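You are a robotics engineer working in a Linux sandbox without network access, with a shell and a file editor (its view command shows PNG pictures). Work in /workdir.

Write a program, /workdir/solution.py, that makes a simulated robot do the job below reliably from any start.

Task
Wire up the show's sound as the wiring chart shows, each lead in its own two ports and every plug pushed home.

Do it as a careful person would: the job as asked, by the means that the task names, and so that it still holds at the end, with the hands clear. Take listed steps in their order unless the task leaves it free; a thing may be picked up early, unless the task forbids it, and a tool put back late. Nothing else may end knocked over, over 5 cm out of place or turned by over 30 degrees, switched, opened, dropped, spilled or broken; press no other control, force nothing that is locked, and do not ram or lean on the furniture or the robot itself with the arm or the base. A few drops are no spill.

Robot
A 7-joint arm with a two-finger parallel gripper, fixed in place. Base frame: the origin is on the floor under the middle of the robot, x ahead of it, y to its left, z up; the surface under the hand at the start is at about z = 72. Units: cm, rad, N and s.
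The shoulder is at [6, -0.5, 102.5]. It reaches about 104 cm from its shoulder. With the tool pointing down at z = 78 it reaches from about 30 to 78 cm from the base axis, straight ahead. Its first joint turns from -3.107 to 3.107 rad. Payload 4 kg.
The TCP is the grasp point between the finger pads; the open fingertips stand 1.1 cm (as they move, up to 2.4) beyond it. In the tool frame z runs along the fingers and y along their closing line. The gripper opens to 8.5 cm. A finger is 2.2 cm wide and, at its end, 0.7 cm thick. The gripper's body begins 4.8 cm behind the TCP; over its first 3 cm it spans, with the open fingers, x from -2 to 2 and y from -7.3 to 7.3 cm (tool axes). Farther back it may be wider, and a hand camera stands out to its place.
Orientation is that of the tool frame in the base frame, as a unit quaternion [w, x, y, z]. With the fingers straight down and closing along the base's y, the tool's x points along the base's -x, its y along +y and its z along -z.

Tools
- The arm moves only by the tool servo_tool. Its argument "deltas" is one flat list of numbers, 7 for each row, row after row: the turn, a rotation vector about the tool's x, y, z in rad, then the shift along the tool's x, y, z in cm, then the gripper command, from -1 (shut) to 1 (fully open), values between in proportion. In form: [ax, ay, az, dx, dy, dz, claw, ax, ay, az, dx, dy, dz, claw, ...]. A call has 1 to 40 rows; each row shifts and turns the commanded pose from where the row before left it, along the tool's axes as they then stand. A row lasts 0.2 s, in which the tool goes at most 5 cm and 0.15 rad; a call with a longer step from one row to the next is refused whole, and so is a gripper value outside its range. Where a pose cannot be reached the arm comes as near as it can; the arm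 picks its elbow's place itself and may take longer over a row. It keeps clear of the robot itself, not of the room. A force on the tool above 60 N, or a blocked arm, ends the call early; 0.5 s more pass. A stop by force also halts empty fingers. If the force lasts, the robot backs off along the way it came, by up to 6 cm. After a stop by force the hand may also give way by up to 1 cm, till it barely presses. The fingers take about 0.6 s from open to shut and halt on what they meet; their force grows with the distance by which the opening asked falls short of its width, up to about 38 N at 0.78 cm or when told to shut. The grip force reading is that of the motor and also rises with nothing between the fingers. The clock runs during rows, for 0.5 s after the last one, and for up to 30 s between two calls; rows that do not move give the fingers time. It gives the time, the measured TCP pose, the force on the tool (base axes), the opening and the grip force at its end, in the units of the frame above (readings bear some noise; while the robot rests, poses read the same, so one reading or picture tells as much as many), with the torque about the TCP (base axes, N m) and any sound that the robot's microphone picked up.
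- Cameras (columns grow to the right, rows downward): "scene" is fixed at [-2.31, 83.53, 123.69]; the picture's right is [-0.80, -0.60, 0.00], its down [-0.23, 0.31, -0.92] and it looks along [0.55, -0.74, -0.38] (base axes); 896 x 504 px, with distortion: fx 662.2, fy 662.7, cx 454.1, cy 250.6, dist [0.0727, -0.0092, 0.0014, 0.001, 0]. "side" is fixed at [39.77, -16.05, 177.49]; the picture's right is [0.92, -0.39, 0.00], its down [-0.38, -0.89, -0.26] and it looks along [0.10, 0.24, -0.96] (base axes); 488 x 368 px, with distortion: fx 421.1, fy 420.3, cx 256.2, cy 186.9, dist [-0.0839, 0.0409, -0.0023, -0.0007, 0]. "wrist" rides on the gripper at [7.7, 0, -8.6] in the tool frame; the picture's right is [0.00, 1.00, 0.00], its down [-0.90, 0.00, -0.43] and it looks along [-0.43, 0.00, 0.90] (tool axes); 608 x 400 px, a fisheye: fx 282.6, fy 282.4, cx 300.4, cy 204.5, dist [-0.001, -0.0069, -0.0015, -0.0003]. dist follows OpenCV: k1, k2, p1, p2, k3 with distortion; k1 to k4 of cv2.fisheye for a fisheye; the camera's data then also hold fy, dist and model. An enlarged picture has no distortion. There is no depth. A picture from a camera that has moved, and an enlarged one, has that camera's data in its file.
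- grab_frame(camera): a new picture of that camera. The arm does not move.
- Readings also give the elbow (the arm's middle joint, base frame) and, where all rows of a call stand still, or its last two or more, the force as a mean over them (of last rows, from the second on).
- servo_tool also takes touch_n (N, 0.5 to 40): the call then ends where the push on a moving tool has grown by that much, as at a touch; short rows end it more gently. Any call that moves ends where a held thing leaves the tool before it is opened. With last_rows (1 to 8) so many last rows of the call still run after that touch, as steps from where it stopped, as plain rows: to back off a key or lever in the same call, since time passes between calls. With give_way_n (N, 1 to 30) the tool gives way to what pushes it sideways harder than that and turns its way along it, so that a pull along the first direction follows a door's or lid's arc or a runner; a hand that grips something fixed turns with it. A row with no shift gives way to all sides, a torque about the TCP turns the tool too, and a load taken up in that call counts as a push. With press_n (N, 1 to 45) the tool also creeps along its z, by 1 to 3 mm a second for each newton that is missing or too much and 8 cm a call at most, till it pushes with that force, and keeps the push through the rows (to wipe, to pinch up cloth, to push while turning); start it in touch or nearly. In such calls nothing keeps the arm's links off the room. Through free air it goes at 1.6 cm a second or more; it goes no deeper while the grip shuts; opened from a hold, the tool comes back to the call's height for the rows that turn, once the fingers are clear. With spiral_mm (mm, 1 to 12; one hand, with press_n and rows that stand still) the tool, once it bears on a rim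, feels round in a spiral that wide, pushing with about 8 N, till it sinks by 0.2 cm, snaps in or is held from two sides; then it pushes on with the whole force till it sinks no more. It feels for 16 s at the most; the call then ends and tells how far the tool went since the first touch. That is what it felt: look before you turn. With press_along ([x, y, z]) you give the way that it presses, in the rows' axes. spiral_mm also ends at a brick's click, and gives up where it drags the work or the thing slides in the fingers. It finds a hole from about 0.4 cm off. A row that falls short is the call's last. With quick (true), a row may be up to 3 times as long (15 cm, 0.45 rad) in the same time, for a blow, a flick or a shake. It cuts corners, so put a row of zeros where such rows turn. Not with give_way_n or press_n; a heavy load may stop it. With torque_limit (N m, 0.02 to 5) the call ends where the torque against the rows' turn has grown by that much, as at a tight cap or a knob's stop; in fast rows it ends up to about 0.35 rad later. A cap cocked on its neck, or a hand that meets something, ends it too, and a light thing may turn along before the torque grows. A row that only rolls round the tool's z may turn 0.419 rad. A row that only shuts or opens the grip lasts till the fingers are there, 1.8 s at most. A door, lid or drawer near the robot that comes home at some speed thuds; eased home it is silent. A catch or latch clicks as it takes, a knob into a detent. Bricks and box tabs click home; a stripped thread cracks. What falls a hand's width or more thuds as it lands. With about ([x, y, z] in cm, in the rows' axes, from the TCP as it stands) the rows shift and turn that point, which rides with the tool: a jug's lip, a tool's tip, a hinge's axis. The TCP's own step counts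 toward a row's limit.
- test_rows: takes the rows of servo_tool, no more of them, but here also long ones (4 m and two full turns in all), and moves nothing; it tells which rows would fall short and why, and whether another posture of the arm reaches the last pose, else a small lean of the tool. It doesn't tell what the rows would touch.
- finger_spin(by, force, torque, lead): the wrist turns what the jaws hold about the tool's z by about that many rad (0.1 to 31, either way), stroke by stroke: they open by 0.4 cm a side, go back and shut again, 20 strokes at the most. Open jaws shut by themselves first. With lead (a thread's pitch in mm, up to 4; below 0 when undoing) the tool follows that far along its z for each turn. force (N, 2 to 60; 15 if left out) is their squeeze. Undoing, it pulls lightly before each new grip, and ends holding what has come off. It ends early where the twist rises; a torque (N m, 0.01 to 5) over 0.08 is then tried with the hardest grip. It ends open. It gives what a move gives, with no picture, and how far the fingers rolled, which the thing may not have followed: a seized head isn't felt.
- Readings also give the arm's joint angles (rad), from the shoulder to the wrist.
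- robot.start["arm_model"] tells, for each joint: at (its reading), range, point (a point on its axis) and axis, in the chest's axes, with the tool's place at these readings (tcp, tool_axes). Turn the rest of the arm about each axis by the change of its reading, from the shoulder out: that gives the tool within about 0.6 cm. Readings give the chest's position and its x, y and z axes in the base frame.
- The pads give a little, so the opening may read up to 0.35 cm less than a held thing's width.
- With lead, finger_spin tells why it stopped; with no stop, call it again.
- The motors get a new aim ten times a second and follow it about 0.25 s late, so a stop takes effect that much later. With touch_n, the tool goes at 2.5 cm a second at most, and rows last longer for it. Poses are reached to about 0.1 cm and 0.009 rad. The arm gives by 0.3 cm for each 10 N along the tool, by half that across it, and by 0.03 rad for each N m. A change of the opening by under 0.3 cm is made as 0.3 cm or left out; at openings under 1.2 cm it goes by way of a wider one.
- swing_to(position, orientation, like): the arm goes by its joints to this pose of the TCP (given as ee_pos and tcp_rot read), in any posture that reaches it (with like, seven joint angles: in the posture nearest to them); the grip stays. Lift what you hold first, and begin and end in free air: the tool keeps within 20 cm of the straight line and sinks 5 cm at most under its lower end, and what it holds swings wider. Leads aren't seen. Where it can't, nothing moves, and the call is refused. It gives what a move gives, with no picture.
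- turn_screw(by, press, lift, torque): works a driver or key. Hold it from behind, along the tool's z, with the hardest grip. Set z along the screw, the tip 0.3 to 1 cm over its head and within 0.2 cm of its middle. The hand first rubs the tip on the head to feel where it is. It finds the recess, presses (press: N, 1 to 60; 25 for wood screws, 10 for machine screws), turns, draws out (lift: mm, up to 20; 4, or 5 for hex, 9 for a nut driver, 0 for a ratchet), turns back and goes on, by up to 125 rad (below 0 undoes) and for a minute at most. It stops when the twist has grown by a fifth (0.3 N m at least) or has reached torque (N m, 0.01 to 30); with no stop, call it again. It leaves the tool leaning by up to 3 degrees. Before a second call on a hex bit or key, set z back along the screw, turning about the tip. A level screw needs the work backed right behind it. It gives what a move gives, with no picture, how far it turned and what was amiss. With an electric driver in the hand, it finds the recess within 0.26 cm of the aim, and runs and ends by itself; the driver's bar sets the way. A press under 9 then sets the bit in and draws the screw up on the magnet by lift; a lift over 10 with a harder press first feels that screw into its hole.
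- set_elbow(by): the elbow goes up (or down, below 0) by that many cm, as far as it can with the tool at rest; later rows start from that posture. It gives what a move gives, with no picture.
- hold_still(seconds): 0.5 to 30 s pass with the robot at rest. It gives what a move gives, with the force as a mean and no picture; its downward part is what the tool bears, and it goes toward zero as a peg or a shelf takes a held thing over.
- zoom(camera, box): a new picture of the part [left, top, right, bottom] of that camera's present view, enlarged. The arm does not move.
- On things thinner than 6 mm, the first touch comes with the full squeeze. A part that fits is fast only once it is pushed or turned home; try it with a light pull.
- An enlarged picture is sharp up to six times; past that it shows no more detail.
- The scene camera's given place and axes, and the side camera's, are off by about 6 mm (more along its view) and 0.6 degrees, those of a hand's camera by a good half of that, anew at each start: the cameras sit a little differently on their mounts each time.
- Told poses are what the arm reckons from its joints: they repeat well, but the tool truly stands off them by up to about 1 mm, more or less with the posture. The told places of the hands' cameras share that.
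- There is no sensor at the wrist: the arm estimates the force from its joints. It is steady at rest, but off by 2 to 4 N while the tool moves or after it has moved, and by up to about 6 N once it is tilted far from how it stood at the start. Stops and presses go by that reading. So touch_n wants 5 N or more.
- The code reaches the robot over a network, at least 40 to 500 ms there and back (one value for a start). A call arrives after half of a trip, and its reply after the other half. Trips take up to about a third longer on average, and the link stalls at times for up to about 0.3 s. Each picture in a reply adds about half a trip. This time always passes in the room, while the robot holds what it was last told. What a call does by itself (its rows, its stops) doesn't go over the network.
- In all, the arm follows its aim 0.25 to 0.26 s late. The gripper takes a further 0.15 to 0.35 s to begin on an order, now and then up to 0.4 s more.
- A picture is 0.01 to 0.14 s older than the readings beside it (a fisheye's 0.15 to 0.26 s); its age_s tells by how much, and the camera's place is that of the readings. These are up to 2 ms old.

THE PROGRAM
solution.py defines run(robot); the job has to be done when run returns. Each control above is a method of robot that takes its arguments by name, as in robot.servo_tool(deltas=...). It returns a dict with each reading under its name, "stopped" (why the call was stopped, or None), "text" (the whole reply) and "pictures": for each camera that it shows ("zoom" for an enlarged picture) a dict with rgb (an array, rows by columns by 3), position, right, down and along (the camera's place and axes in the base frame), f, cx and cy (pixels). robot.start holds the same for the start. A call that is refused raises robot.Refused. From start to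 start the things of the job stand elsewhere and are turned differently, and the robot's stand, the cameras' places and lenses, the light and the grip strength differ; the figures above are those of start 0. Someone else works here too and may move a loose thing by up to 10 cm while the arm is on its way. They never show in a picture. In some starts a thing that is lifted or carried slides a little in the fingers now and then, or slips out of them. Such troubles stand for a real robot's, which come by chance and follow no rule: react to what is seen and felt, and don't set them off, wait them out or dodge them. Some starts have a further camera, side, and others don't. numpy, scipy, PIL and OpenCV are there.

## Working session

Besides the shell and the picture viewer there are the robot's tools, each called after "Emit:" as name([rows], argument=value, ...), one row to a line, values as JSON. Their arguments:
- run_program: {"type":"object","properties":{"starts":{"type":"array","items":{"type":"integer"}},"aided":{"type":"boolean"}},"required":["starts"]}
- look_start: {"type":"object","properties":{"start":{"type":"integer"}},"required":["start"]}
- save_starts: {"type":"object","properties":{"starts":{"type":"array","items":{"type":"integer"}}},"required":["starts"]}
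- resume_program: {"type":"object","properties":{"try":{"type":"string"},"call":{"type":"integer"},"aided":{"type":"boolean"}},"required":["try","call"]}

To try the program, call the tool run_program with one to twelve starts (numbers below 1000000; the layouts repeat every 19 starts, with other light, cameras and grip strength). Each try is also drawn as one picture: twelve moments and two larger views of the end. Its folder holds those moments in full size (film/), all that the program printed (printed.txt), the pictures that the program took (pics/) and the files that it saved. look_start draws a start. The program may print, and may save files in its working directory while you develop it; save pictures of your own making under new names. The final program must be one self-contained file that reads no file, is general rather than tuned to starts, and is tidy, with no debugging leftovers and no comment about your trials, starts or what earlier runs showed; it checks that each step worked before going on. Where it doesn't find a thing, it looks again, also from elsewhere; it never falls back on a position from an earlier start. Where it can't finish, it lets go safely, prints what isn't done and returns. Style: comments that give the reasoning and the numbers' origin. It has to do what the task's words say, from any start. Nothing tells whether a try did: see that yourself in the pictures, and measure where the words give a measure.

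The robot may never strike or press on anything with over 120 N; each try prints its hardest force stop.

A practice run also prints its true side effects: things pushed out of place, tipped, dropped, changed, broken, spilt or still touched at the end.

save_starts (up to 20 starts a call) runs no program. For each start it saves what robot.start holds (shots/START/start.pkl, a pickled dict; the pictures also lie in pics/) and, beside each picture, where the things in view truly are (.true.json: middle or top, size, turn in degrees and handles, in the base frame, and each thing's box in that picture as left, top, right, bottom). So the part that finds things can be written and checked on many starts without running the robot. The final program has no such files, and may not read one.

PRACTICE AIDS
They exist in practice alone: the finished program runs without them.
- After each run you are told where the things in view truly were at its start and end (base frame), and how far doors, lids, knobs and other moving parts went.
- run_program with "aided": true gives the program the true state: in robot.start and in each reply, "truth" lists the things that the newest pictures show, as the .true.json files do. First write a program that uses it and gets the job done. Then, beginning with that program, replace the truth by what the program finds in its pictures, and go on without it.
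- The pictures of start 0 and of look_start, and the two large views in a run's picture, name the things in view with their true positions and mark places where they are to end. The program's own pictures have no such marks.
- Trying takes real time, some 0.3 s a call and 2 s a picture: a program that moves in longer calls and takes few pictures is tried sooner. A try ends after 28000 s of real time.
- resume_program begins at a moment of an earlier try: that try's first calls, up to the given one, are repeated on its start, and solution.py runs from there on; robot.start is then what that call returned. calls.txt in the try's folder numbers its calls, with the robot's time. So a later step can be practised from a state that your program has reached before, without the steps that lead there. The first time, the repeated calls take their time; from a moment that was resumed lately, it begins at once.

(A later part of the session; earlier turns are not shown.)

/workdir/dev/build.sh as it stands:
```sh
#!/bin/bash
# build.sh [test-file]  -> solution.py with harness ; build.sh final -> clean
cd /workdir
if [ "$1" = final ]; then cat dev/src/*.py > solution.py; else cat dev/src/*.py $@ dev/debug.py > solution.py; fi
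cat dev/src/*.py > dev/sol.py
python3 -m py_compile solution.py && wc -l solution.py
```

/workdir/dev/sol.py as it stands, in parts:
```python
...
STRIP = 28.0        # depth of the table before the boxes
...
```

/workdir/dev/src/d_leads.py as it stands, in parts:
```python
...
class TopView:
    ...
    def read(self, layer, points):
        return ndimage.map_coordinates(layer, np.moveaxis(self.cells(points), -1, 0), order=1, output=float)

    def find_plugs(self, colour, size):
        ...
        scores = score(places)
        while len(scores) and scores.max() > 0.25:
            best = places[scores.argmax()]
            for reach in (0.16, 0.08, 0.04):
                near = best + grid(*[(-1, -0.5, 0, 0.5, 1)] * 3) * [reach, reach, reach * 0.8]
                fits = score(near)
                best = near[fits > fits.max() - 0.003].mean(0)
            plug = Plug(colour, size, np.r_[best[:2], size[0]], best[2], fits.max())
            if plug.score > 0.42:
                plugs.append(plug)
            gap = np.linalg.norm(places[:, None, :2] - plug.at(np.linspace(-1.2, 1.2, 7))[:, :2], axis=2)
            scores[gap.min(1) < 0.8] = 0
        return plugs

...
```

```bash
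cd /workdir; cat dev/src/f_work.py dev/t2.py dev/debug.py dev/lg.py dev/show.py
```

```text
# --------------------------------------------------------------------------- the work

class Job:
    """Takes the plugs to their ports, one by one."""

    def __init__(self, arm, desk, wiring):
        self.arm, self.desk, self.wiring = arm, desk, wiring
        self.sizes = {colour: MINI if desk.ports[ends[0]][1] > 0 else JACK for colour, ends in wiring.items()}

    # Getting about.

    def is_clear(self, way, margin):
        poses = np.array([pose for _, pose in self.arm.rows(way, 1.5)])
        here = self.desk.clearance(self.arm.aim, self.arm.opening)
        there = self.desk.clearance(way[-1], self.arm.opening)
        return self.desk.clearance(poses, self.arm.opening).min() > min(margin, here - 0.1, there - 0.1)

    def travel(self, goal, rest=STILL):
        """Take the empty hand to a pose, straight or else by way of a height above the boxes."""
        arm = self.arm

        def raised(pose):
            return np.r_[min(pose[0], -4), pose[1], max(pose[2], 18), pose[3:]]

        ways = [[goal], [raised(goal), goal], [raised(arm.aim), goal], [raised(arm.aim), raised(goal), goal]]
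        for way in ways:
            if self.is_clear(way, 1.5) and arm.can(*way):
                if not arm.move(*way, rest=rest):
                    raise Trouble("the arm was stopped on its way")
                return
        self.tidy_posture(goal)
        if not (arm.can(*ways[1]) and arm.move(*ways[1], rest=rest)):
            raise Trouble("a pose is out of reach")

    def tidy_posture(self, near):
        """Go by the joints into the plain posture, high up and far from the boxes."""
        arm = self.arm
        arm.move(np.r_[min(arm.aim[0], -6), arm.aim[1], max(arm.aim[2], 26), arm.aim[3:]])
        arm.swing(np.r_[-15, np.clip(near[1], -28, 28), 28, near[3], 0, 0])

    def top_view(self, low, high):
        view = self.arm.look(grid((low[0], high[0] + 0.3), (low[1], high[1]), [0]))
        return TopView(view, np.subtract(low, 4), np.add(high, 4), self.sizes,
                       [self.desk.ports[name] for name in self.desk.plugged])

    def look_over(self, y):
        """The whole depth of the table, 17 cm to either side of y."""
        low, high = (-STRIP, y - 17), (0, y + 17)
        pose = viewing_pose(self.arm, grid((-STRIP, 0.5), (y - 17, y + 17), [0]), (-14, y, 38))
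        self.travel(pose)
        if not self.arm.is_plain():
            go_high(self.arm, pose)
        return self.top_view(low, high)

    def look_at(self, plug, grasp):
        """A close view of a plug from about where its grasp begins; gives it as now seen."""
        arm = self.arm
        pose = grasp.above(8)
        eye = placed(pose, arm.camera_in_tool()[0][None])[0]
        # From over the boxes their edge hides the plug, and from the side it seems shifted.
        if eye[0] > -2 or grasp.kind != "plug":
            eye = np.array([min(plug.middle[0], -6), plug.middle[1], 27])
            pose = viewing_pose(arm, plug.middle + grid((-5, 5), (-5, 5), [0]), eye, grasp.pose[3])
        self.travel(pose)
        top = self.top_view(plug.middle[:2] - 5.5, np.minimum(plug.middle[:2] + 5.5, (0, 99)))
        same = [p for p in top.plugs if p.colour == plug.colour and np.linalg.norm(p.middle - plug.middle) < 1.5]
        if not same:
            raise Trouble(f"the {plug.colour} plug is no longer where it was")
        return top, min(same, key=lambda p: np.linalg.norm(p.middle - plug.middle))

    def take(self, grasp, squeeze=0.0):
        """Go down on a thing and shut the fingers on it."""
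        arm = self.arm
        arm.opening = grasp.opening
        self.travel(grasp.above(2), rest=2)
        before = arm.force()
        arrived = arm.move(grasp.pose, step=0.7, rest=2)
        if not arrived or (grasp.kind != "ends" and (arm.force() - before)[2] > 9):
            arm.move(grasp.above(6))
            raise Trouble("a finger came down on something")
        width = arm.grip(squeeze)
        # The pads give, so the reading may be up to 0.35 short.
        if not -0.35 < width - grasp.width < 0.15:
            arm.grip(grasp.opening)
            arm.move(grasp.above(6))
            raise Trouble(f"the fingers shut to {width:.2f} cm, not {grasp.width:.2f}")

    def look_in_hand(self, hold, size):
        ends = hold.at(np.array([-BARREL - SLEEVE, size[2] + 0.8]))
        return self.arm.look(placed(self.arm.measured(), (ends[:, None] + [(0, -1.5, 0), (0, 1.5, 0)]).reshape(-1, 3)))

    def best_roll(self, hold, port):
        """The roll about the plug's axis that is easiest on the arm at this port, or None."""
        rolls = rad(np.arange(-45, 46, 5))
        poses = np.array([[hold.pose(port - (back, 0, 0), roll) for back in (0, 4.5)] for roll in rolls])
        strain = self.arm.strain(poses.reshape(-1, 6)).reshape(-1, 2).max(1)
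        clear = self.desk.clearance(poses[:, 0], 2.2)
        cost = 3 * strain ** 2 + np.abs(rolls) + 100 * ((strain > 1) | (clear < 0.15))
        return rolls[cost.argmin()] if cost.min() < 100 else None

    def carry(self, grasp, goal):
        """Lift the plug, turn it well away from the boxes and bring it before its port."""
        arm = self.arm
        lifted = grasp.above(6)
        for x, z in ((-10, 6.5), (-8, 8), (-13, 6.5), (-7, 12), (-10, 16)):
            out = np.r_[min(lifted[0], x), lifted[1], z, lifted[3:]]
            turned = np.r_[x, goal[1], z, goal[3:]]
            for way in ([lifted, turned, goal], [lifted, out, turned, goal]):
                if self.is_clear(way[:-1], 1.0) and arm.can(*way):
                    if not arm.move(*way, step=2.5, rest=STILL):
                        raise Trouble("the arm was stopped while it carried a plug")
                    return
        raise Trouble("no way to the port was found")

    def press(self, force, **options):
        """Push straight at the boxes with that force; True if the plug was heard to snap."""
        arm = self.arm
        reply = arm.call("servo_tool", deltas=arm.deltas([np.zeros(6)] * 3), press_n=force,
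                         press_along=tool_axes(arm.aim)[0].tolist(), **options)
        arm.aim = arm.measured()
        return "snap" in reply["text"]

    def let_go(self, opening):
        arm = self.arm
        arm.grip(opening)
        away = shifted(arm.aim, (-0.5, 0, 0))
        arm.move(away, shifted(away, -6 * tool_axes(away)[:, 2]), step=2)

    def plug_in(self, plug, grasp, name):
        arm, port = self.arm, self.desk.ports[name]
        self.take(grasp)
        hold = grasp.hold(plug)
        note('hand', hold=hold, plug=plug, cam=arm.camera_in_tool()); self.look_in_hand(hold, plug.size)
        roll = self.best_roll(hold, port)
        pin = plug.size[2]
        self.carry(grasp, arm.unwound(hold.pose(port - (pin + 2.5, 0, 0), roll)))
        note('hand', hold=hold, plug=plug, cam=arm.camera_in_tool()); self.look_in_hand(hold, plug.size)
        arm.move(arm.unwound(hold.pose(port - (pin + 0.35, 0, 0), roll)), step=1.2)
        snapped = self.press(30, spiral_mm=3)
        self.desk.plugged[name] = plug.colour
        say('front', placed(arm.measured(), hold.front[None])[0] - port, snapped)
        self.let_go(2.4)
        return snapped

import os
WIRING = {"red": ("HOST OUT", "MIXER IN 2"), "blue": ("GUEST OUT", "MIXER IN 3"), "yellow": ("STOVE OUT", "MIXER IN 1"),
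          "white": ("MIXER A", "RECORDER A"), "green": ("MIXER B", "RECORDER B"), "orange": ("MIXER MON", "SPEAKER IN")}
def run(robot):
    n = int(os.getcwd().split('start')[-1].split('/')[0]) if 'start' in os.getcwd() else 0
    say(os.getcwd())
    arm = Arm(robot)
    ports = find_ports(arm); s = arm.survey
    say('frame', arm.frame.origin, np.degrees(arm.frame.yaw), 'mount', np.degrees(arm.mount[:3]), arm.mount[3:])
    say('ports', np.array([p[1] for p in ports.values()]), list(ports.values())[0])
    say('counts', np.bincount([n for _, _, n in s.named()], minlength=12), 'miss', np.percentile(s.miss, [50, 90, 100]))
    note('ports', ports=ports)
    patch = grid([12], (-24, 24), [0]).tolist() + grid([28], (-26, 26), [32]).tolist()
    go_high(arm, viewing_pose(arm, patch, (-20, 0, 44), rad(-110), 0)); note('chart'); arm.look(patch)
    job = Job(arm, Desk(ports), WIRING); desk = job.desk
    for colour, y, name in (('yellow', 18, 'STOVE OUT'), ('green', -18, 'RECORDER B'), ('orange', -10, 'SPEAKER IN'), ('red', 15, 'HOST OUT')):
        try:
            top = job.look_over(y)
            plugs = sorted([p for p in top.plugs if p.colour == colour], key=lambda p: p.middle[0])
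            say(colour, [(p.middle.round(1), round(np.degrees(p.yaw))) for p in plugs])
            if colour in ('yellow', 'green') and plugs:
                plug = plugs[-1]; press = (0.1, 0.25, 0.4)[n % 3] * (colour == 'yellow')
                g = end_grasps(arm, desk, top, plug, press)
                if g:
                    t2, plug2 = job.look_at(plug, g[0]); g = end_grasps(arm, desk, t2, plug2, press)[0]
                    say('END', press, g.pose[:3], np.degrees(g.pose[3:]))
                    try:
                        job.take(g, 2.55)
                        arm.move(g.above(1.5), shifted(g.above(1.5), (-7, 0, 0)), shifted(g.above(0.4), (-7, 0, 0)), step=1.5)
                        say('ENDOK', colour, press, arm.reply['opening'])
                        arm.grip(3.6); arm.move(shifted(arm.aim, (0, 0, 6)))
                    except Trouble as e: say('ENDFAIL', colour, press, e)
                    top = job.look_over(y)
                    plugs = sorted([p for p in top.plugs if p.colour == colour], key=lambda p: p.middle[0])
            for plug in plugs:
                g = [g for g in plugging_grasps(arm, desk, top, plug) if job.best_roll(g.hold(plug), ports[name]) is not None]
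                if not g: say('no grasp'); continue
                top, plug = job.look_at(plug, g[0])
                g = [g for g in plugging_grasps(arm, desk, top, plug) if job.best_roll(g.hold(plug), ports[name]) is not None][0]
                say('GRASP', colour, g.pose[:3], np.degrees(g.pose[3:]), g.opening, g.cost)
                job.plug_in(plug, g, name)
                patch = ports[name] + grid((-5, 0), (-4, 4), (-1, 1))
                job.travel(viewing_pose(arm, patch, ports[name] + (-7, 0, 24))); note('seat', name=name); arm.look(patch)
                break
        except (Trouble, IndexError) as e:
            say('TROUBLE', repr(e))
            if arm.opening == 0: job.let_go(2.4)

# ---- development harness (not part of the final program)
import pickle as _pk, time as _tm, traceback as _tb
_OUT = open('debug.txt', 'w')
def say(*a):
    print(*[x.round(2) if isinstance(x, np.ndarray) else round(float(x), 2) if isinstance(x, float) else x for x in a], file=_OUT, flush=True)
class _Spy:
    def __init__(s, robot):
        s._r = robot; s.log = []; s.Refused = robot.Refused; s.start = robot.start; s.t0 = _tm.time(); s.clock = 0
    def __getattr__(s, name):
        f = getattr(s._r, name)
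        def g(**k):
            r = f(**k); n = len(s.log) + 1
            s.log.append((name, k, r))
            if 'ee_pos' in r:
                s.clock = r['clock']
                extra = [l for l in r['text'].split('\n') if not l.startswith(('clock','ee_pos','tcp_rot','wrist_force','mean force','moment','opening','grip_force','joint','elbow','chest'))]
                a = globals().get('_ARM'); p = ''
                if a is not None:
                    a.reply = r; m = a.measured(); p = '%s %s F%s' % (m[:3].round(2), np.degrees(wrap(m[3:])).round(0), a.force().round(0))
                say('  #%d %s t=%.0f/%.0f %s o=%.2f q=%s %s %s' % (n, name[:5], r['clock'], _tm.time() - s.t0, p, r['opening'], np.round(r['joint angles'], 1), {x: y for x, y in k.items() if x in ('press_n','spiral_mm','touch_n')} or '', ' | '.join(extra)[:330]))
            elif name == 'test_rows':
                if 'every row' not in r['text']: say('  #%d test: %s' % (n, r['text'][:200].replace('\n', ' | ')))
            else: say('  #%d %s' % (n, name))
            return r
        return g
_init = Arm.__init__
def _spy_init(self, robot):
    _init(self, robot); globals()['_ARM'] = self
Arm.__init__ = _spy_init
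_NOTES = []
def note(kind, **k):
    _NOTES.append((kind, len(_SPY.log), {a: (dict(vars(b)) if hasattr(b, '__dict__') else b) for a, b in k.items()}))
_run = run
def run(robot):
    np.set_printoptions(suppress=True, linewidth=200)
    global _SPY
    _SPY = spy = _Spy(robot)
    try: _run(spy)
    except Exception: say(_tb.format_exc()); print(_tb.format_exc()[-300:])
    a = globals().get('_ARM')
    _pk.dump(dict(start=robot.start, log=spy.log, notes=_NOTES, frame=a and (*a.frame.origin[:2], a.frame.yaw), mount=a and a.mount), open('log.pkl', 'wb'))
import sys,time,pickle;sys.path.insert(0,'/workdir/dev')
from sol import *
from mont import mont
np.set_printoptions(suppress=True,linewidth=200)
def load(run):
    L=pickle.load(open(run+'/log.pkl','rb'));L['F']=Frame(*L['frame']);return L
def view(L,n):
    "picture of call number n (1-based)"
    return View(L['log'][n-1][2]['pictures']['zoom'],L['F'],L['mount'])
def after(L,kind):
    return [(view(L,n+1),k) for kd,n,k in L['notes'] if kd==kind]
def bgr(a):return np.ascontiguousarray(np.clip(a,0,255).astype(np.uint8)[...,::-1])
BGR={'red':(0,0,255),'orange':(0,140,255),'yellow':(0,255,255),'green':(0,200,0),'blue':(255,80,0),'white':(255,255,255)}
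def draw_top(t,masks=False):
    im=bgr(t.rgb)
    if masks:
        im=np.full_like(im,90).astype(float)
        for c,l in t.layers.items():im+=l[...,None]*(np.array(BGR[c])-90)
        im*=1-t.dark[...,None];im[~t.seen]=(60,0,60);im=np.clip(im,0,255).astype(np.uint8)
    im=np.ascontiguousarray(im[::-1,::-1]);H,W=im.shape[:2]
    t.px=px=lambda p:(int(round(W-1-t.cells(p)[1])),int(round(H-1-t.cells(p)[0])))
    for p in t.plugs:
        l=np.cross([0,0,1],heading(p.yaw))*p.size[0]
        cv2.polylines(im,[np.array([px(p.at(a)+b*l) for a,b in((1.4,1),(1.4,-1),(-1.4,-1),(-1.4,1))])],True,(255,0,255),1)
        cv2.line(im,px(p.at(1.4)),px(p.at(1.4+p.size[2])),(255,0,255));cv2.putText(im,'%s%.2f'%(p.colour[0],p.score),px(p.middle+[.9,1.5,0]),0,.4,(255,255,0))
    return im
import sys,glob;sys.path.insert(0,'dev')
from mont import mont
d=sys.argv[1];f=sorted(glob.glob(d+'/pics/*zoom.png'))
a=int(sys.argv[2]) if len(sys.argv)>2 else 0;b=int(sys.argv[3]) if len(sys.argv)>3 else 999
f=[g for g in f if a<=int(g.split('/')[-1].split('_')[0])<=b]
cols=int(sys.argv[4]) if len(sys.argv)>4 else 4
mont(f,'dev/m1.png',cols,float(sys.argv[5]) if len(sys.argv)>5 else 0.7,[g.split('/')[-1][:-9] for g in f])
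```

```bash
cd /workdir; dev/build.sh dev/t2.py; cat dev/mont.py; ls runs/012_start0 runs/012_start0/pics | head -60
```

```text
1136 solution.py
import cv2,numpy as np,sys
def mont(files,out,cols,scale=1.0,labels=None):
    ims=[]
    for i,f in enumerate(files):
        im=cv2.imread(f) if isinstance(f,str) else f.copy()
        if scale!=1: im=cv2.resize(im,None,fx=scale,fy=scale,interpolation=cv2.INTER_AREA if scale<1 else cv2.INTER_CUBIC)
        cv2.putText(im,str(labels[i]) if labels else (f[-28:] if isinstance(f,str) else str(i)),(5,18),0,0.55,(0,255,255),1,cv2.LINE_AA)
        ims.append(im)
    h=max(i.shape[0] for i in ims);w=max(i.shape[1] for i in ims)
    rows=(len(ims)+cols-1)//cols
    M=np.zeros((rows*h,cols*w,3),np.uint8)
    for k,im in enumerate(ims):
        M[(k//cols)*h:(k//cols)*h+im.shape[0],(k%cols)*w:(k%cols)*w+im.shape[1]]=im
    cv2.imwrite(out,M)
if __name__=='__main__':
    mont(sys.argv[4:],sys.argv[1],int(sys.argv[2]),float(sys.argv[3]))
runs/012_start0:
calls.txt
film
film.png
log.pkl
pics
printed.txt
solution.py

runs/012_start0/pics:
000_scene.json
000_scene.png
000_side.json
000_side.png
000_wrist.json
000_wrist.png
002_zoom.json
002_zoom.png
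005_zoom.json
005_zoom.png
007_zoom.json
007_zoom.png
010_zoom.json
010_zoom.png
012_zoom.json
012_zoom.png
018_zoom.json
018_zoom.png
020_zoom.json
020_zoom.png
023_zoom.json
023_zoom.png
025_zoom.json
025_zoom.png
028_zoom.json
028_zoom.png
030_zoom.json
030_zoom.png
033_zoom.json
033_zoom.png
```

View /workdir/start0/pics/000_scene.png

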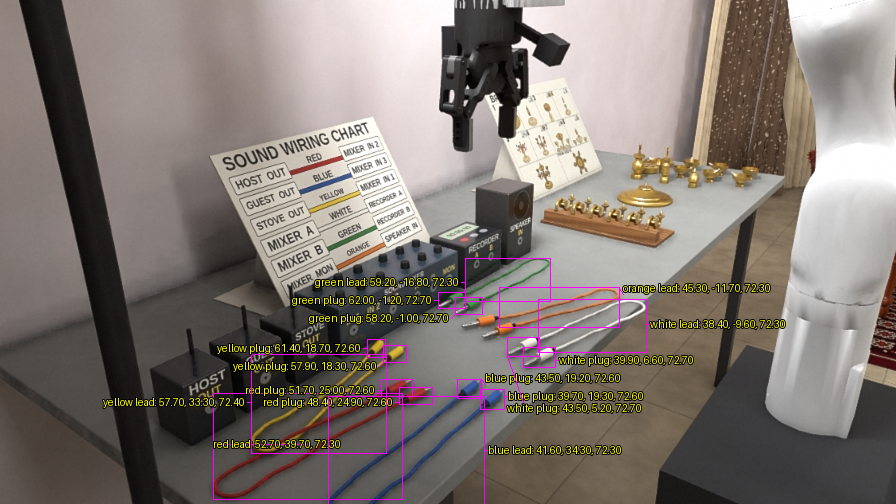

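```bash
cd /workdir; python3 - <<'E'
import re
p='dev/src/d_leads.py';s=open(p).read()
s=s.replace("if plug.score > 0.42:","if plug.score > 0.52 and -STRIP < plug.middle[0] < -0.55:")
open(p,'w').write(s)
E
dev/build.sh dev/t2.py
```

```text
1136 solution.py
```

Emit:
run_program(starts=[0,1,2,3,4,5])

```text
start 0: the program ran to its end; ended at 196 s after 116 calls; force stops 0; side effects: none; picture: runs/013_start0/film.png
truly, at the start (base frame, cm): red lead middle [52.7, 39.7, 72.3]; red plug middle [48.4, 24.9, 72.6], turned 58.0 degrees; red plug middle [51.7, 25.0, 72.6], turned 168.0 degrees; blue lead middle [41.6, 34.3, 72.3]; blue plug middle [39.7, 19.3, 72.6], turned 171.0 degrees; blue plug middle [43.5, 19.2, 72.6], turned 133.0 degrees; yellow lead middle [57.7, 33.3, 72.4]; yellow plug middle [57.9, 18.3, 72.6], turned -177.0 degrees; yellow plug middle [61.4, 18.7, 72.6], turned -165.0 degrees; white lead middle [38.4, -9.6, 72.3]; white plug middle [39.9, 6.6, 72.7], turned -7.0 degrees; white plug middle [43.5, 5.2, 72.7], turned 30.0 degrees; green lead middle [59.2, -16.8, 72.3]; green plug middle [58.2, -1.0, 72.7], turned 160.0 degrees; green plug middle [62.0, -1.2, 72.7], turned 3.0 degrees; orange lead middle [45.3, -11.7, 72.3]
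truly, at the end (base frame, cm): red lead middle [52.3, 40.1, 72.3]; red plug middle [48.5, 25.2, 72.6], turned 23.0 degrees; red plug middle [50.5, 25.8, 72.6], turned -174.0 degrees; blue lead middle [41.6, 34.3, 72.3]; blue plug middle [39.7, 19.3, 72.6], turned 171.0 degrees; blue plug middle [43.5, 19.2, 72.6], turned 133.0 degrees; yellow lead middle [56.7, 34.6, 72.9]; yellow plug middle [62.0, 29.5, 76.0], turned 92.0 degrees; yellow plug middle [61.4, 18.3, 72.6], turned -172.0 degrees; white lead middle [38.4, -9.6, 72.3]; white plug middle [39.9, 6.6, 72.7], turned -5.0 degrees; white plug middle [43.5, 5.2, 72.7], turned 132.0 degrees; green lead middle [59.3, -16.8, 72.3]; green plug middle [58.9, -1.0, 72.7], turned 136.0 degrees; green plug middle [62.0, -1.2, 72.7], turned 8.0 degrees; orange lead middle [43.4, -22.2, 72.4]

start 1: the program ran to its end; ended at 173 s after 107 calls; force stops 0; side effects: none; picture: runs/013_start1/film.png
truly, at the start (base frame, cm): red lead middle [45.2, 68.8, 72.5]; red plug middle [37.6, 55.4, 72.6], turned -108.0 degrees; red plug middle [39.4, 55.7, 72.6], turned -140.0 degrees; blue lead middle [28.6, 58.6, 72.2]; blue plug middle [34.4, 44.7, 72.6], turned -150.0 degrees; blue plug middle [37.7, 46.6, 72.6], turned -150.0 degrees; yellow lead middle [42.7, 60.3, 72.3]; yellow plug middle [47.4, 45.9, 72.6], turned 30.0 degrees; yellow plug middle [50.7, 47.4, 72.6], turned 179.0 degrees; white lead middle [34.5, 18.8, 72.3]; white plug middle [29.9, 34.0, 72.7], turned 173.0 degrees; white plug middle [33.6, 34.6, 72.7], turned 16.0 degrees; green lead middle [45.7, 12.6, 72.4]; green plug middle [48.5, 28.4, 72.7], turned 172.0 degrees; green plug middle [51.9, 26.8, 72.7], turned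 166.0 degrees; orange lead middle [44.0, 19.0, 72.3]
truly, at the end (base frame, cm): red lead middle [42.6, 71.5, 72.5]; red plug middle [33.0, 60.0, 72.6], turned -57.0 degrees; red plug middle [34.2, 59.2, 72.7], turned -79.0 degrees; blue lead middle [28.6, 58.6, 72.2]; blue plug middle [34.4, 44.7, 72.6], turned -150.0 degrees; blue plug middle [37.7, 46.6, 72.6], turned -150.0 degrees; yellow lead middle [42.4, 63.5, 72.8]; yellow plug middle [52.3, 59.5, 76.0], turned -91.0 degrees; yellow plug middle [50.5, 49.0, 72.6], turned -162.0 degrees; white lead middle [34.5, 18.8, 72.3]; white plug middle [29.9, 34.0, 72.7], turned 173.0 degrees; white plug middle [33.6, 34.6, 72.7], turned 16.0 degrees; green lead middle [47.0, 12.2, 72.5]; green plug middle [48.4, 28.1, 72.7], turned 163.0 degrees; green plug middle [45.3, 27.3, 72.7], turned -139.0 degrees; orange lead middle [45.1, 11.2, 73.2]

start 2: the program ran to its end; ended at 219 s after 147 calls; force stops 0; side effects: none; picture: runs/013_start2/film.png
truly, at the start (base frame, cm): red lead middle [63.2, -41.0, 72.3]; red plug middle [48.5, -37.2, 72.6], turned 45.0 degrees; red plug middle [48.1, -41.0, 72.6], turned 64.0 degrees; blue lead middle [58.8, -28.2, 72.3]; blue plug middle [43.7, -29.6, 72.6], turned 100.0 degrees; blue plug middle [44.5, -33.3, 72.6], turned 101.0 degrees; yellow lead middle [65.9, -50.4, 72.3]; yellow plug middle [51.8, -46.4, 72.6], turned -105.0 degrees; yellow plug middle [50.6, -49.9, 72.6], turned 59.0 degrees; white lead middle [12.5, -25.8, 71.4]; white plug middle [28.1, -29.0, 72.7], turned -111.0 degrees; white plug middle [26.7, -32.6, 72.7], turned -111.0 degrees; green lead middle [24.3, -50.5, 72.3]; green plug middle [38.5, -47.4,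 72.7], turned 110.0 degrees; green plug middle [40.2, -50.8, 72.7], turned -60.0 degrees; orange lead middle [10.3, -46.0, 72.3]
truly, at the end (base frame, cm): red lead middle [73.7, -42.8, 73.0]; red plug middle [75.5, -52.3, 76.0], turned -180.0 degrees; red plug middle [55.0, -40.6, 72.6], turned 84.0 degrees; blue lead middle [58.8, -28.2, 72.3]; blue plug middle [43.7, -29.6, 72.6], turned 100.0 degrees; blue plug middle [44.5, -33.3, 72.6], turned 101.0 degrees; yellow lead middle [65.3, -42.7, 73.0]; yellow plug middle [59.5, -52.3, 76.0], turned 178.0 degrees; yellow plug middle [51.0, -50.0, 72.6], turned 100.0 degrees; white lead middle [12.5, -25.8, 71.4]; white plug middle [28.1, -29.0, 72.7], turned -111.0 degrees; white plug middle [26.7, -32.6, 72.7], turned -111.0 degrees; green lead middle [11.4, -45.5, 73.0]; green plug middle [14.4, -53.1, 76.0], turned -8.0 degrees; green plug middle [29.6, -48.1, 72.7], turned -78.0 degrees; orange lead middle [5.4, -46.3, 72.9]

start 3: the program ran to its end; ended at 200 s after 140 calls; force stops 0; side effects: none; picture: runs/013_start3/film.png
truly, at the start (base frame, cm): red lead middle [65.5, -29.2, 72.4]; red plug middle [50.5, -26.7, 72.6], turned 96.0 degrees; red plug middle [51.2, -31.9, 72.6], turned -80.0 degrees; blue lead middle [60.5, -27.1, 72.4]; blue plug middle [46.9, -20.3, 72.6], turned -116.0 degrees; blue plug middle [46.1, -23.8, 72.6], turned -110.0 degrees; yellow lead middle [67.8, -40.9, 72.3]; yellow plug middle [53.6, -37.8, 72.6], turned -104.0 degrees; yellow plug middle [52.4, -41.4, 72.6], turned 61.0 degrees; white lead middle [7.0, -19.9, 72.4]; white plug middle [23.3, -19.6, 72.7], turned -164.0 degrees; white plug middle [22.2, -23.0, 72.7], turned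 113.0 degrees; green lead middle [18.3, -38.1, 72.3]; green plug middle [34.2, -37.9, 72.7], turned 67.0 degrees; green plug middle [33.8, -41.7, 72.7], turned -90.0 degrees; orange lead middle [17.3, -20.8, 72.3]
truly, at the end (base frame, cm): red lead middle [79.2, -28.6, 73.1]; red plug middle [75.5, -42.3, 76.0], turned 0.0 degrees; red plug middle [64.6, -29.6, 72.6], turned 77.0 degrees; blue lead middle [65.8, -27.1, 72.7]; blue plug middle [52.0, -21.4, 72.6], turned -102.0 degrees; blue plug middle [50.7, -25.0, 72.6], turned -98.0 degrees; yellow lead middle [68.1, -40.9, 72.3]; yellow plug middle [53.6, -37.8, 72.6], turned -102.0 degrees; yellow plug middle [53.0, -41.6, 72.6], turned 51.0 degrees; white lead middle [5.4, -21.1, 72.4]; white plug middle [20.9, -16.7, 72.7], turned -88.0 degrees; white plug middle [21.3, -23.5, 72.7], turned 124.0 degrees; green lead middle [11.3, -35.8, 72.9]; green plug middle [14.4, -43.1, 76.0], turned 0.0 degrees; green plug middle [29.4, -40.3, 72.7], turned -94.0 degrees; orange lead middle [11.0, -25.8, 73.2]

start 4: the program ran to its end; ended at 214 s after 131 calls; force stops 0; side effects: none; picture: runs/013_start4/film.png
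truly, at the start (base frame, cm): red lead middle [53.0, -37.8, 72.4]; red plug middle [38.8, -34.0, 72.6], turned -51.0 degrees; red plug middle [37.9, -37.7, 72.6], turned 72.0 degrees; blue lead middle [60.3, -21.2, 72.3]; blue plug middle [45.5, -24.4, 72.6], turned 101.0 degrees; blue plug middle [46.8, -28.0, 72.6], turned 63.0 degrees; yellow lead middle [66.2, -32.8, 72.3]; yellow plug middle [51.2, -34.9, 72.6], turned -74.0 degrees; yellow plug middle [52.2, -38.5, 72.6], turned 62.0 degrees; white lead middle [19.3, -24.0, 72.3]; white plug middle [34.2, -20.0, 72.7], turned 99.0 degrees; white plug middle [35.3, -23.6, 72.7], turned -69.0 degrees; green lead middle [10.7, -38.4, 72.4]; green plug middle [26.6, -38.5, 72.7], turned 91.0 degrees; green plug middle [26.0, -41.9, 72.7], turned 84.0 degrees; orange lead middle [7.1, -35.9, 72.7]
truly, at the end (base frame, cm): red lead middle [65.6, -39.2, 72.9]; red plug middle [75.5, -42.3, 76.0], turned 179.0 degrees; red plug middle [40.8, -38.0, 72.6], turned -94.0 degrees; blue lead middle [60.3, -21.2, 72.3]; blue plug middle [45.5, -24.4, 72.6], turned 101.0 degrees; blue plug middle [46.8, -28.0, 72.6], turned 63.0 degrees; yellow lead middle [66.4, -32.8, 72.3]; yellow plug middle [51.3, -34.9, 72.6], turned -36.0 degrees; yellow plug middle [52.6, -38.4, 72.6], turned 102.0 degrees; white lead middle [19.3, -24.0, 72.3]; white plug middle [34.2, -20.0, 72.7], turned 99.0 degrees; white plug middle [35.3, -23.6, 72.7], turned -69.0 degrees; green lead middle [9.9, -38.0, 72.4]; green plug middle [25.8, -39.2, 72.7], turned 82.0 degrees; green plug middle [25.2, -41.9, 72.7], turned 81.0 degrees; orange lead middle [5.1, -36.5, 73.5]

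start 5: the program ran to its end; ended at 190 s after 145 calls; force stops 0; side effects: none; picture: runs/013_start5/film.png
truly, at the start (base frame, cm): red lead middle [20.7, 48.4, 72.3]; red plug middle [32.6, 38.2, 72.6], turned 56.0 degrees; red plug middle [33.4, 41.5, 72.6], turned 66.0 degrees; blue lead middle [28.1, 38.2, 72.3]; blue plug middle [37.3, 30.4, 72.6], turned -174.0 degrees; blue plug middle [41.0, 31.3, 72.6], turned 177.0 degrees; yellow lead middle [34.9, 46.6, 72.3]; yellow plug middle [45.3, 35.9, 72.6], turned 71.0 degrees; yellow plug middle [47.7, 38.3, 72.6], turned -136.0 degrees; white lead middle [47.2, 7.4, 72.3]; white plug middle [36.3, 19.0, 72.7], turned -158.0 degrees; white plug middle [39.3, 21.2, 72.7], turned 43.0 degrees; green lead middle [65.1, 20.3, 72.3]; green plug middle [52.0, 28.5, 72.7], turned -127.0 degrees; green plug middle [53.8, 31.8, 72.7], turned 64.0 degrees; orange lead middle [61.8, 11.4, 72.3]
truly, at the end (base frame, cm): red lead middle [14.3, 51.6, 73.0]; red plug middle [26.0, 62.1, 76.0], turned -46.0 degrees; red plug middle [28.1, 44.4, 72.6], turned -174.0 degrees; blue lead middle [28.1, 38.2, 72.3]; blue plug middle [37.3, 30.4, 72.6], turned -174.0 degrees; blue plug middle [41.0, 31.3, 72.6], turned 176.0 degrees; yellow lead middle [27.9, 48.6, 72.9]; yellow plug middle [37.3, 50.8, 76.0], turned 137.0 degrees; yellow plug middle [42.6, 40.8, 72.6], turned -172.0 degrees; white lead middle [47.2, 7.4, 72.3]; white plug middle [36.3, 19.0, 72.7], turned -158.0 degrees; white plug middle [39.3, 21.2, 72.7], turned 43.0 degrees; green lead middle [68.5, 10.8, 73.0]; green plug middle [57.0, 22.5, 72.7], turned 55.0 degrees; green plug middle [69.8, 19.5, 76.0], turned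 133.0 degrees; orange lead middle [71.0, 0.7, 72.9]
```

```bash
cd /workdir; for i in 0 1 2 3 4 5; do echo == $i; grep -v '^  #' runs/013_start$i/debug.txt | cut -c1-230; done
```

```text
== 0
/workdir/runs/013_start0
frame [63.4   9.59 72.  ] 0.0 mount [-0.12  0.13  0.26] [-0.15 -0.17 -0.07]
ports [ 35.95  27.96  19.95  11.77   7.36   2.95  -3.05  -7.45 -11.85 -20.35 -25.16 -35.76] [ 0.   35.95  3.99]
counts [3 3 4 7 5 5 4 4 7 3 3 3] miss [0.01 0.02 0.03]
yellow [(array([-5.6,  8.9,  0.6]), 274), (array([-2.1,  9.3,  0.6]), 286)]
END 0.1 [-2.13  9.28  0.88] [16.17 16.    0.  ]
ENDOK yellow 0.1 2.55
GRASP yellow [-5.57  9.49  0.51] [-86.08  14.     6.  ] 2.2 0.36
front [-0.16 -0.05 -0.06] False
green [(array([ -5.3, -11.5,   0.7]), 87), (array([ -1.5, -11.7,   0.7]), 86)]
END 0.0 [ -1.84 -11.75   1.01] [-3.51 12.    0.  ]
ENDOK green 0.0 2.55
GRASP green [ -5.27 -12.06   0.62] [86.22 14.   -9.  ] 2.4 0.47
TROUBLE Trouble('the fingers shut to 0.00 cm, not 1.40')
orange [(array([-14.6,  -7.2,   0.7]), 73), (array([-10.6,  -7.8,   0.7]), 65)]
GRASP orange [-14.74  -7.76   0.32] [71.39 14.    0.  ] 2.4 0.0
front [-2.5  -0.71  1.12] False
red [(array([-15. ,  15.7,   0.6]), 254), (array([-13.1,  16.4,   0.6]), 270)]
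no grasp
no grasp
== 1
/workdir/runs/013_start1
frame [53.34 39.75 72.  ] 0.03 mount [-0.34  0.18 -0.14] [0.27 0.16 0.18]
ports [ 35.85  27.84  19.84  11.65   7.25   2.85  -3.16  -7.56 -11.97 -20.46 -25.27 -35.86] [ 0.   35.85  4.  ]
counts [3 3 4 7 4 4 4 4 7 3 3 3] miss [0.01 0.03 0.03]
yellow [(array([-6.3,  6.4,  0.6]), 293), (array([-2.9,  8. ,  0.6]), 291)]
END 0.25 [-2.84  7.96  0.73] [21.99 16.    0.  ]
ENDOK yellow 0.25 2.52
GRASP yellow [-6.4   6.94  0.32] [-66.06  14.     0.  ] 2.2 0.03
front [ 0.15  0.04 -0.34] True
green [(array([ -5.1, -12.2,   0.7]), 83), (array([ -1.8, -13.7,   0.7]), 80)]
END 0.0 [ -1.77 -13.79   1.08] [-10.55  16.     0.  ]
ENDOK green 0.0 2.79
no grasp
no grasp
orange [(array([-13.8,  -6. ,   0.7]), 100), (array([-10.3,  -5.7,   0.7]), 100)]
GRASP orange [-13.68  -6.62   0.32] [99.67 14.    0.  ] 2.0 0.4
front [ 0.06 -0.02 -0.16] True
red [(array([-20.4,  20.6,   0.6]), 230), (array([-19.2,  19.6,   0.6]), 224)]
no grasp
no grasp
== 2
/workdir/runs/013_start2
frame [ 39.34 -53.45  72.  ] -90.03 mount [-0.15 -0.27 -0.17] [-0.05 -0.24  0.13]
ports [ 35.98  28.    20.01  11.83   7.44   3.04  -2.96  -7.36 -11.77 -20.25 -25.06 -35.65] [-0.   35.98  4.  ]
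counts [3 3 3 7 4 4 4 4 7 4 3 3] miss [0.02 0.03 0.05]
yellow [(array([-7. , 12.4,  0.6]), 251), (array([-3.5, 11.2,  0.6]), 250)]
END 0.4 [-3.47 11.39  0.58] [-20.14   4.     0.  ]
ENDOK yellow 0.4 2.6
GRASP yellow [-6.87 12.99  0.34] [-102.7   10.     3. ] 2.2 1.66
front [ 0.2   0.16 -0.51] True
green [(array([-5.6, -1.8,  0.7]), 117)]
END 0.0 [-5.6  -1.83  1.08] [25.3  4.   0. ]
ENDOK green 0.0 2.76
GRASP green [-12.2   -2.46   0.32] [127.37  14.     0.  ] 2.4 0.0
front [ 0.18  0.1  -0.18] True
orange [(array([-14.3, -16. ,   0.7]), 109), (array([-10.7, -14.7,   0.7]), 109)]
GRASP orange [-14.13 -16.41   0.32] [109.38  14.     0.  ] 2.4 0.0
front [-0.06  0.1  -0.17] True
red [(array([-16.2,   9.2,   0.6]), 262), (array([-12.5,   8.7,   0.6]), 263)]
GRASP red [-16.17   9.79   0.32] [-96.76  14.     0.  ] 2.2 0.86
front [ 0.23  0.41 -0.51] True
== 3
/workdir/runs/013_start3
frame [ 39.53 -43.52  72.  ] -89.95 mount [ 0.12  0.3  -0.05] [ 0.19 -0.07 -0.25]
ports [ 36.07  28.07  20.08  11.89   7.49   3.09  -2.91  -7.3  -11.71 -20.22 -25.03 -35.62] [-0.   36.07  3.99]
counts [3 3 4 7 4 4 4 4 7 3 3 3] miss [0.02 0.04 0.05]
yellow [(array([-5.6, 14.3,  0.6]), 252), (array([-2.1, 13.2,  0.6]), 257)]
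END 0.1 [-2.   13.2   0.88] [-17.92  20.     0.  ]
ENDOK yellow 0.1 2.52
GRASP yellow [-5.51 14.73  0.53] [-102.38   10.      9.  ] 2.2 2.7
TROUBLE Trouble('the fingers shut to 0.00 cm, not 1.20')
green [(array([-5.6, -6.1,  0.7]), 84), (array([-1.8, -6.5,  0.7]), 83)]
END 0.0 [-1.82 -6.7   1.08] [-7.22 16.    0.  ]
ENDOK green 0.0 2.52
GRASP green [-5.61 -6.8   0.52] [83.21 14.   -6.  ] 2.4 0.31
front [ 0.01 -0.16 -0.34] True
orange [(array([-17.6,  -7.6,   0.7]), 63), (array([-13.2, -11. ,   0.7]), 57)]
GRASP orange [-17.77  -8.15   0.24] [62.29 10.    0.  ] 2.4 0.26
front [ 0.07 -0.13 -0.17] True
red [(array([-16.8,  11.3,   0.6]), 260), (array([-11.7,  11.9,   0.6]), 288)]
GRASP red [-16.68  11.75   0.53] [-99.67  10.    -9.  ] 2.2 1.91
front [ 0.2   0.07 -0.37] True
== 4
/workdir/runs/013_start4
frame [ 39.38 -43.54  72.  ] -89.96 mount [-0.09  0.11 -0.29] [ 0.03 -0.11 -0.78]
ports [ 36.21  28.21  20.21  12.02   7.62   3.21  -2.8   -7.2  -11.6  -20.09 -24.9  -35.51] [ 0.   36.21  4.  ]
counts [3 3 4 7 4 4 4 4 7 4 3 3] miss [0.02 0.03 0.03]
yellow [(array([-8.7, 12.1,  0.6]), 283), (array([-5. , 13.1,  0.6]), 285)]
END 0.25 [-5.04 13.1   0.73] [11.66  4.    0.  ]
ENDOK yellow 0.25 2.56
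GRASP yellow [-8.81 12.6   0.53] [-77.04  10.    -9.  ] 2.2 0.87
TROUBLE Trouble('the fingers shut to 0.00 cm, not 1.20')
green [(array([ -4.9, -13.7,   0.7]), 92), (array([ -1.6, -14.2,   0.7]), 87)]
END 0.0 [ -1.72 -14.3    1.08] [-3.89 12.    0.  ]
ENDOK green 0.0 2.59
GRASP green [ -4.97 -14.32   0.64] [ 91.33  10.   -12.  ] 2.4 0.84
TROUBLE Trouble('the fingers shut to 0.00 cm, not 1.40')
orange [(array([-15.8, -20.8,   0.7]), 109), (array([-12. , -17.1,   0.7]), 111)]
GRASP orange [-15.72 -21.3    0.52] [110.75  14.     6.  ] 2.4 0.32
front [-0.15 -0.   -0.13] True
red [(array([-9.5, -0.4,  0.6]), 258), (array([-5.8, -1.2,  0.6]), 258)]
GRASP red [-9.39  0.15  0.32] [-103.24   14.      0.  ] 2.2 0.97
front [ 0.04  0.12 -0.4 ] True
== 5
/workdir/runs/013_start5
frame [52.19 37.59 72.  ] 45.01 mount [-0.23  0.02  0.21] [ 0.19  0.12 -0.47]
ports [ 35.86  27.87  19.88  11.69   7.28   2.88  -3.11  -7.51 -11.91 -20.39 -25.19 -35.78] [-0.   35.86  3.99]
counts [3 3 3 7 4 4 5 5 7 3 3 3] miss [0.02 0.04 0.06]
yellow [(array([-6.1,  3.9,  0.6]), 281), (array([-2.6,  3.8,  0.6]), 277)]
END 0.4 [-2.7   3.98  0.58] [6.92 4.   0.  ]
ENDOK yellow 0.4 2.21
GRASP yellow [-6.19  4.43  0.41] [-79.53  14.     3.  ] 2.2 0.16
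front [ 0.11 -0.02 -0.45] True
green [(array([-6.3, -7.1,  0.7]), 106), (array([-2.6, -6.1,  0.7]), 106)]
END 0.0 [-2.63 -6.21  1.08] [15.74 16.    0.  ]
ENDOK green 0.0 2.79
GRASP green [-9.42 -6.79  0.62] [106.38  14.    -9.  ] 2.4 1.14
front [ 0.   -0.05 -0.23] True
orange [(array([-16.1, -11. ,   0.7]), 100), (array([-12.4, -10.4,   0.7]), 100)]
GRASP orange [-16.03 -11.5    0.32] [99.67 14.    0.  ] 2.4 0.14
front [ 0.06 -0.05 -0.11] True
red [(array([-13.5,  14.5,   0.6]), 279), (array([-10.6,  16.3,   0.6]), 273)]
GRASP red [-13.53  15.07   0.49] [-80.33  14.    -6.  ] 1.8 0.93
front [-0.07 -0.05 -0.35] True
```

```bash
cd /workdir; grep -h "press_n" runs/013_start*/debug.txt | cut -c1-420
```

```text
  #62 servo t=108/177 [-2.02 19.9   3.86] [ 0. 13. -0.] F[-6. -4. -1.] o=1.15 q=[ 0.5  0.9 -0.1  1.4  0.4  0.7 -0.8] {'press_n': 30, 'spiral_mm': 3} the tool went since the first touch: [0.46, -0.04, -0.04]
  #108 servo t=185/280 [ -4.34 -36.47   4.7 ] [-0. 15. -1.] F[-7. -1. -1.] o=0.00 q=[-0.5  0.8  0.   1.6 -0.3  0.5  0.8] {'press_n': 30, 'spiral_mm': 3} the tool went since the first touch: [0.73, -0.42, 0.13] | stopped in row 3: the held thing left the tool; the commanded pose is now the measured one
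  #62 servo t=99/151 [-1.72 19.88  3.72] [-0.  4.  7.] F[-16.  -2.   2.] o=1.20 q=[ 0.9  1.2  0.1  0.5 -0.1  1.2 -0.9] {'press_n': 30, 'spiral_mm': 3} the tool went since the first touch: [1.65, 0.1, 0.06] | heard: snap | stopped in row 3: it sank and bears again, or is held from two sides; the commanded pose is now the measured one
  #99 servo t=161/271 [ -1.82 -35.89   3.64] [ 0.  8. -0.] F[-9.  0.  2.] o=1.41 q=[ 0.3  0.7  0.3  2.  -0.4  0.4  0.3] {'press_n': 30, 'spiral_mm': 3} the tool went since the first touch: [1.47, 0.01, 0.07] | heard: snap | stopped in row 3: it sank and bears again, or is held from two sides; the commanded pose is now the measured one
  #62 servo t=87/131 [-1.65 20.16  3.56] [-0. -0.  7.] F[-14.  -2.   5.] o=1.20 q=[-0.8  1.3  0.1  0.4 -0.2  1.3 -0.7] {'press_n': 30, 'spiral_mm': 3} the tool went since the first touch: [0.11, -1.68, -0.09] | heard: snap | stopped in row 3: it sank and bears again, or is held from two sides; the commanded pose is now the measured one
  #96 servo t=138/230 [ -1.71 -24.95   3.78] [-0.  3.  1.] F[-15.  -0.   5.] o=1.43 q=[-1.1  0.8  0.5  1.7 -0.6  0.8  0.3] {'press_n': 30, 'spiral_mm': 3} the tool went since the first touch: [0.02, -2.38, 0.28] | heard: snap | stopped in row 3: it sank and bears again, or is held from two sides; the commanded pose is now the measured one
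  #121 servo t=178/314 [ -1.94 -35.55   3.79] [-0.  3.  1.] F[-14.   0.   4.] o=1.43 q=[-1.5  0.8  0.2  1.7 -0.3  0.7  0.3] {'press_n': 30, 'spiral_mm': 3} the tool went since the first touch: [-0.01, -2.51, 0.17] | heard: snap | stopped in row 3: it sank and bears again, or is held from two sides; the commanded pose is now the measured one
  #142 servo t=213/391 [-1.64 36.36  3.55] [-0.  3. 33.] F[-17.  -2.   5.] o=1.20 q=[-0.8  1.4 -0.4  0.4 -0.   0.9 -0.7] {'press_n': 30, 'spiral_mm': 3} the tool went since the first touch: [0.12, -1.72, -0.06] | heard: snap | stopped in row 3: it sank and bears again, or is held from two sides; the commanded pose is now the measured one
  #93 servo t=132/175 [ -1.85 -25.17   3.82] [-0.  3. -6.] F[-12.  -1.   1.] o=1.40 q=[-1.   0.7  0.3  2.  -0.2  0.5 -0.1] {'press_n': 30, 'spiral_mm': 3} the tool went since the first touch: [-0.01, -1.7, 0.02] | heard: snap | stopped in row 3: it sank and bears again, or is held from two sides; the commanded pose is now the measured one
  #114 servo t=162/242 [ -1.81 -35.74   3.51] [-0.  6. -0.] F[-12.  -2.   2.] o=1.40 q=[-1.5  0.6  0.1  2.1 -0.2  0.4  0.3] {'press_n': 30, 'spiral_mm': 3} the tool went since the first touch: [-0.08, -3.02, 0.08] | heard: snap | stopped in row 3: it sank and bears again, or is held from two sides; the commanded pose is now the measured one
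  #135 servo t=194/315 [-1.63 36.03  3.89] [ 0. -1. 22.] F[-12.  -3.   3.] o=1.16 q=[-0.7  1.3 -0.5  0.5  0.2  1.  -1. ] {'press_n': 30, 'spiral_mm': 3} the tool went since the first touch: [0.03, -1.5, 0.18] | heard: snap | stopped in row 3: it sank and bears again, or is held from two sides; the commanded pose is now the measured one
  #105 servo t=172/250 [ -2.01 -35.51   3.88] [-0.  8. 15.] F[-11.  -0.   2.] o=1.40 q=[-1.8  0.6  0.1  2.1 -0.7  0.5  0.9] {'press_n': 30, 'spiral_mm': 3} the tool went since the first touch: [-0.04, -2.14, 0.01] | heard: snap | stopped in row 3: it sank and bears again, or is held from two sides; the commanded pose is now the measured one
  #126 servo t=208/325 [-1.83 36.33  3.65] [-0.  4. 22.] F[-14.  -2.   1.] o=1.20 q=[-0.7  1.3 -0.4  0.7  0.2  0.9 -1. ] {'press_n': 30, 'spiral_mm': 3} the tool went since the first touch: [0.09, -1.61, -0.04] | heard: snap | stopped in row 3: it sank and bears again, or is held from two sides; the commanded pose is now the measured one
  #64 servo t=78/128 [-1.74 19.85  3.69] [0. 3. 0.] F[-13.   1.   3.] o=1.20 q=[ 1.   0.9  0.   1.4 -0.   0.8 -0.2] {'press_n': 30, 'spiral_mm': 3} the tool went since the first touch: [1.01, 0.98, -0.03] | heard: snap | stopped in row 3: it sank and bears again, or is held from two sides; the commanded pose is now the measured one
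  #98 servo t=124/211 [ -1.84 -25.24   3.82] [-0.  9.  1.] F[-9.  1.  2.] o=1.41 q=[ 0.4  1.   0.2  1.2 -0.4  0.9  0.8] {'press_n': 30, 'spiral_mm': 3} the tool went since the first touch: [1.41, 1.31, -0.02] | heard: snap | stopped in row 3: it sank and bears again, or is held from two sides; the commanded pose is now the measured one
  #119 servo t=156/273 [ -1.82 -35.84   3.69] [0. 8. 2.] F[-8.  1.  3.] o=1.45 q=[ 0.2  1.2  0.4  0.8 -0.5  1.2  0.9] {'press_n': 30, 'spiral_mm': 3} the tool went since the first touch: [1.08, 0.96, 0.18] | heard: snap | stopped in row 3: it sank and bears again, or is held from two sides; the commanded pose is now the measured one
  #140 servo t=185/332 [-1.91 35.84  3.87] [-0.  4. -2.] F[-12.  -1.   4.] o=1.20 q=[ 1.3  1.   0.1  1.1  0.   1.  -0.5] {'press_n': 30, 'spiral_mm': 3} the tool went since the first touch: [0.68, 0.86, -0.03] | heard: snap | stopped in row 3: it sank and bears again, or is held from two sides; the commanded pose is now the measured one
```

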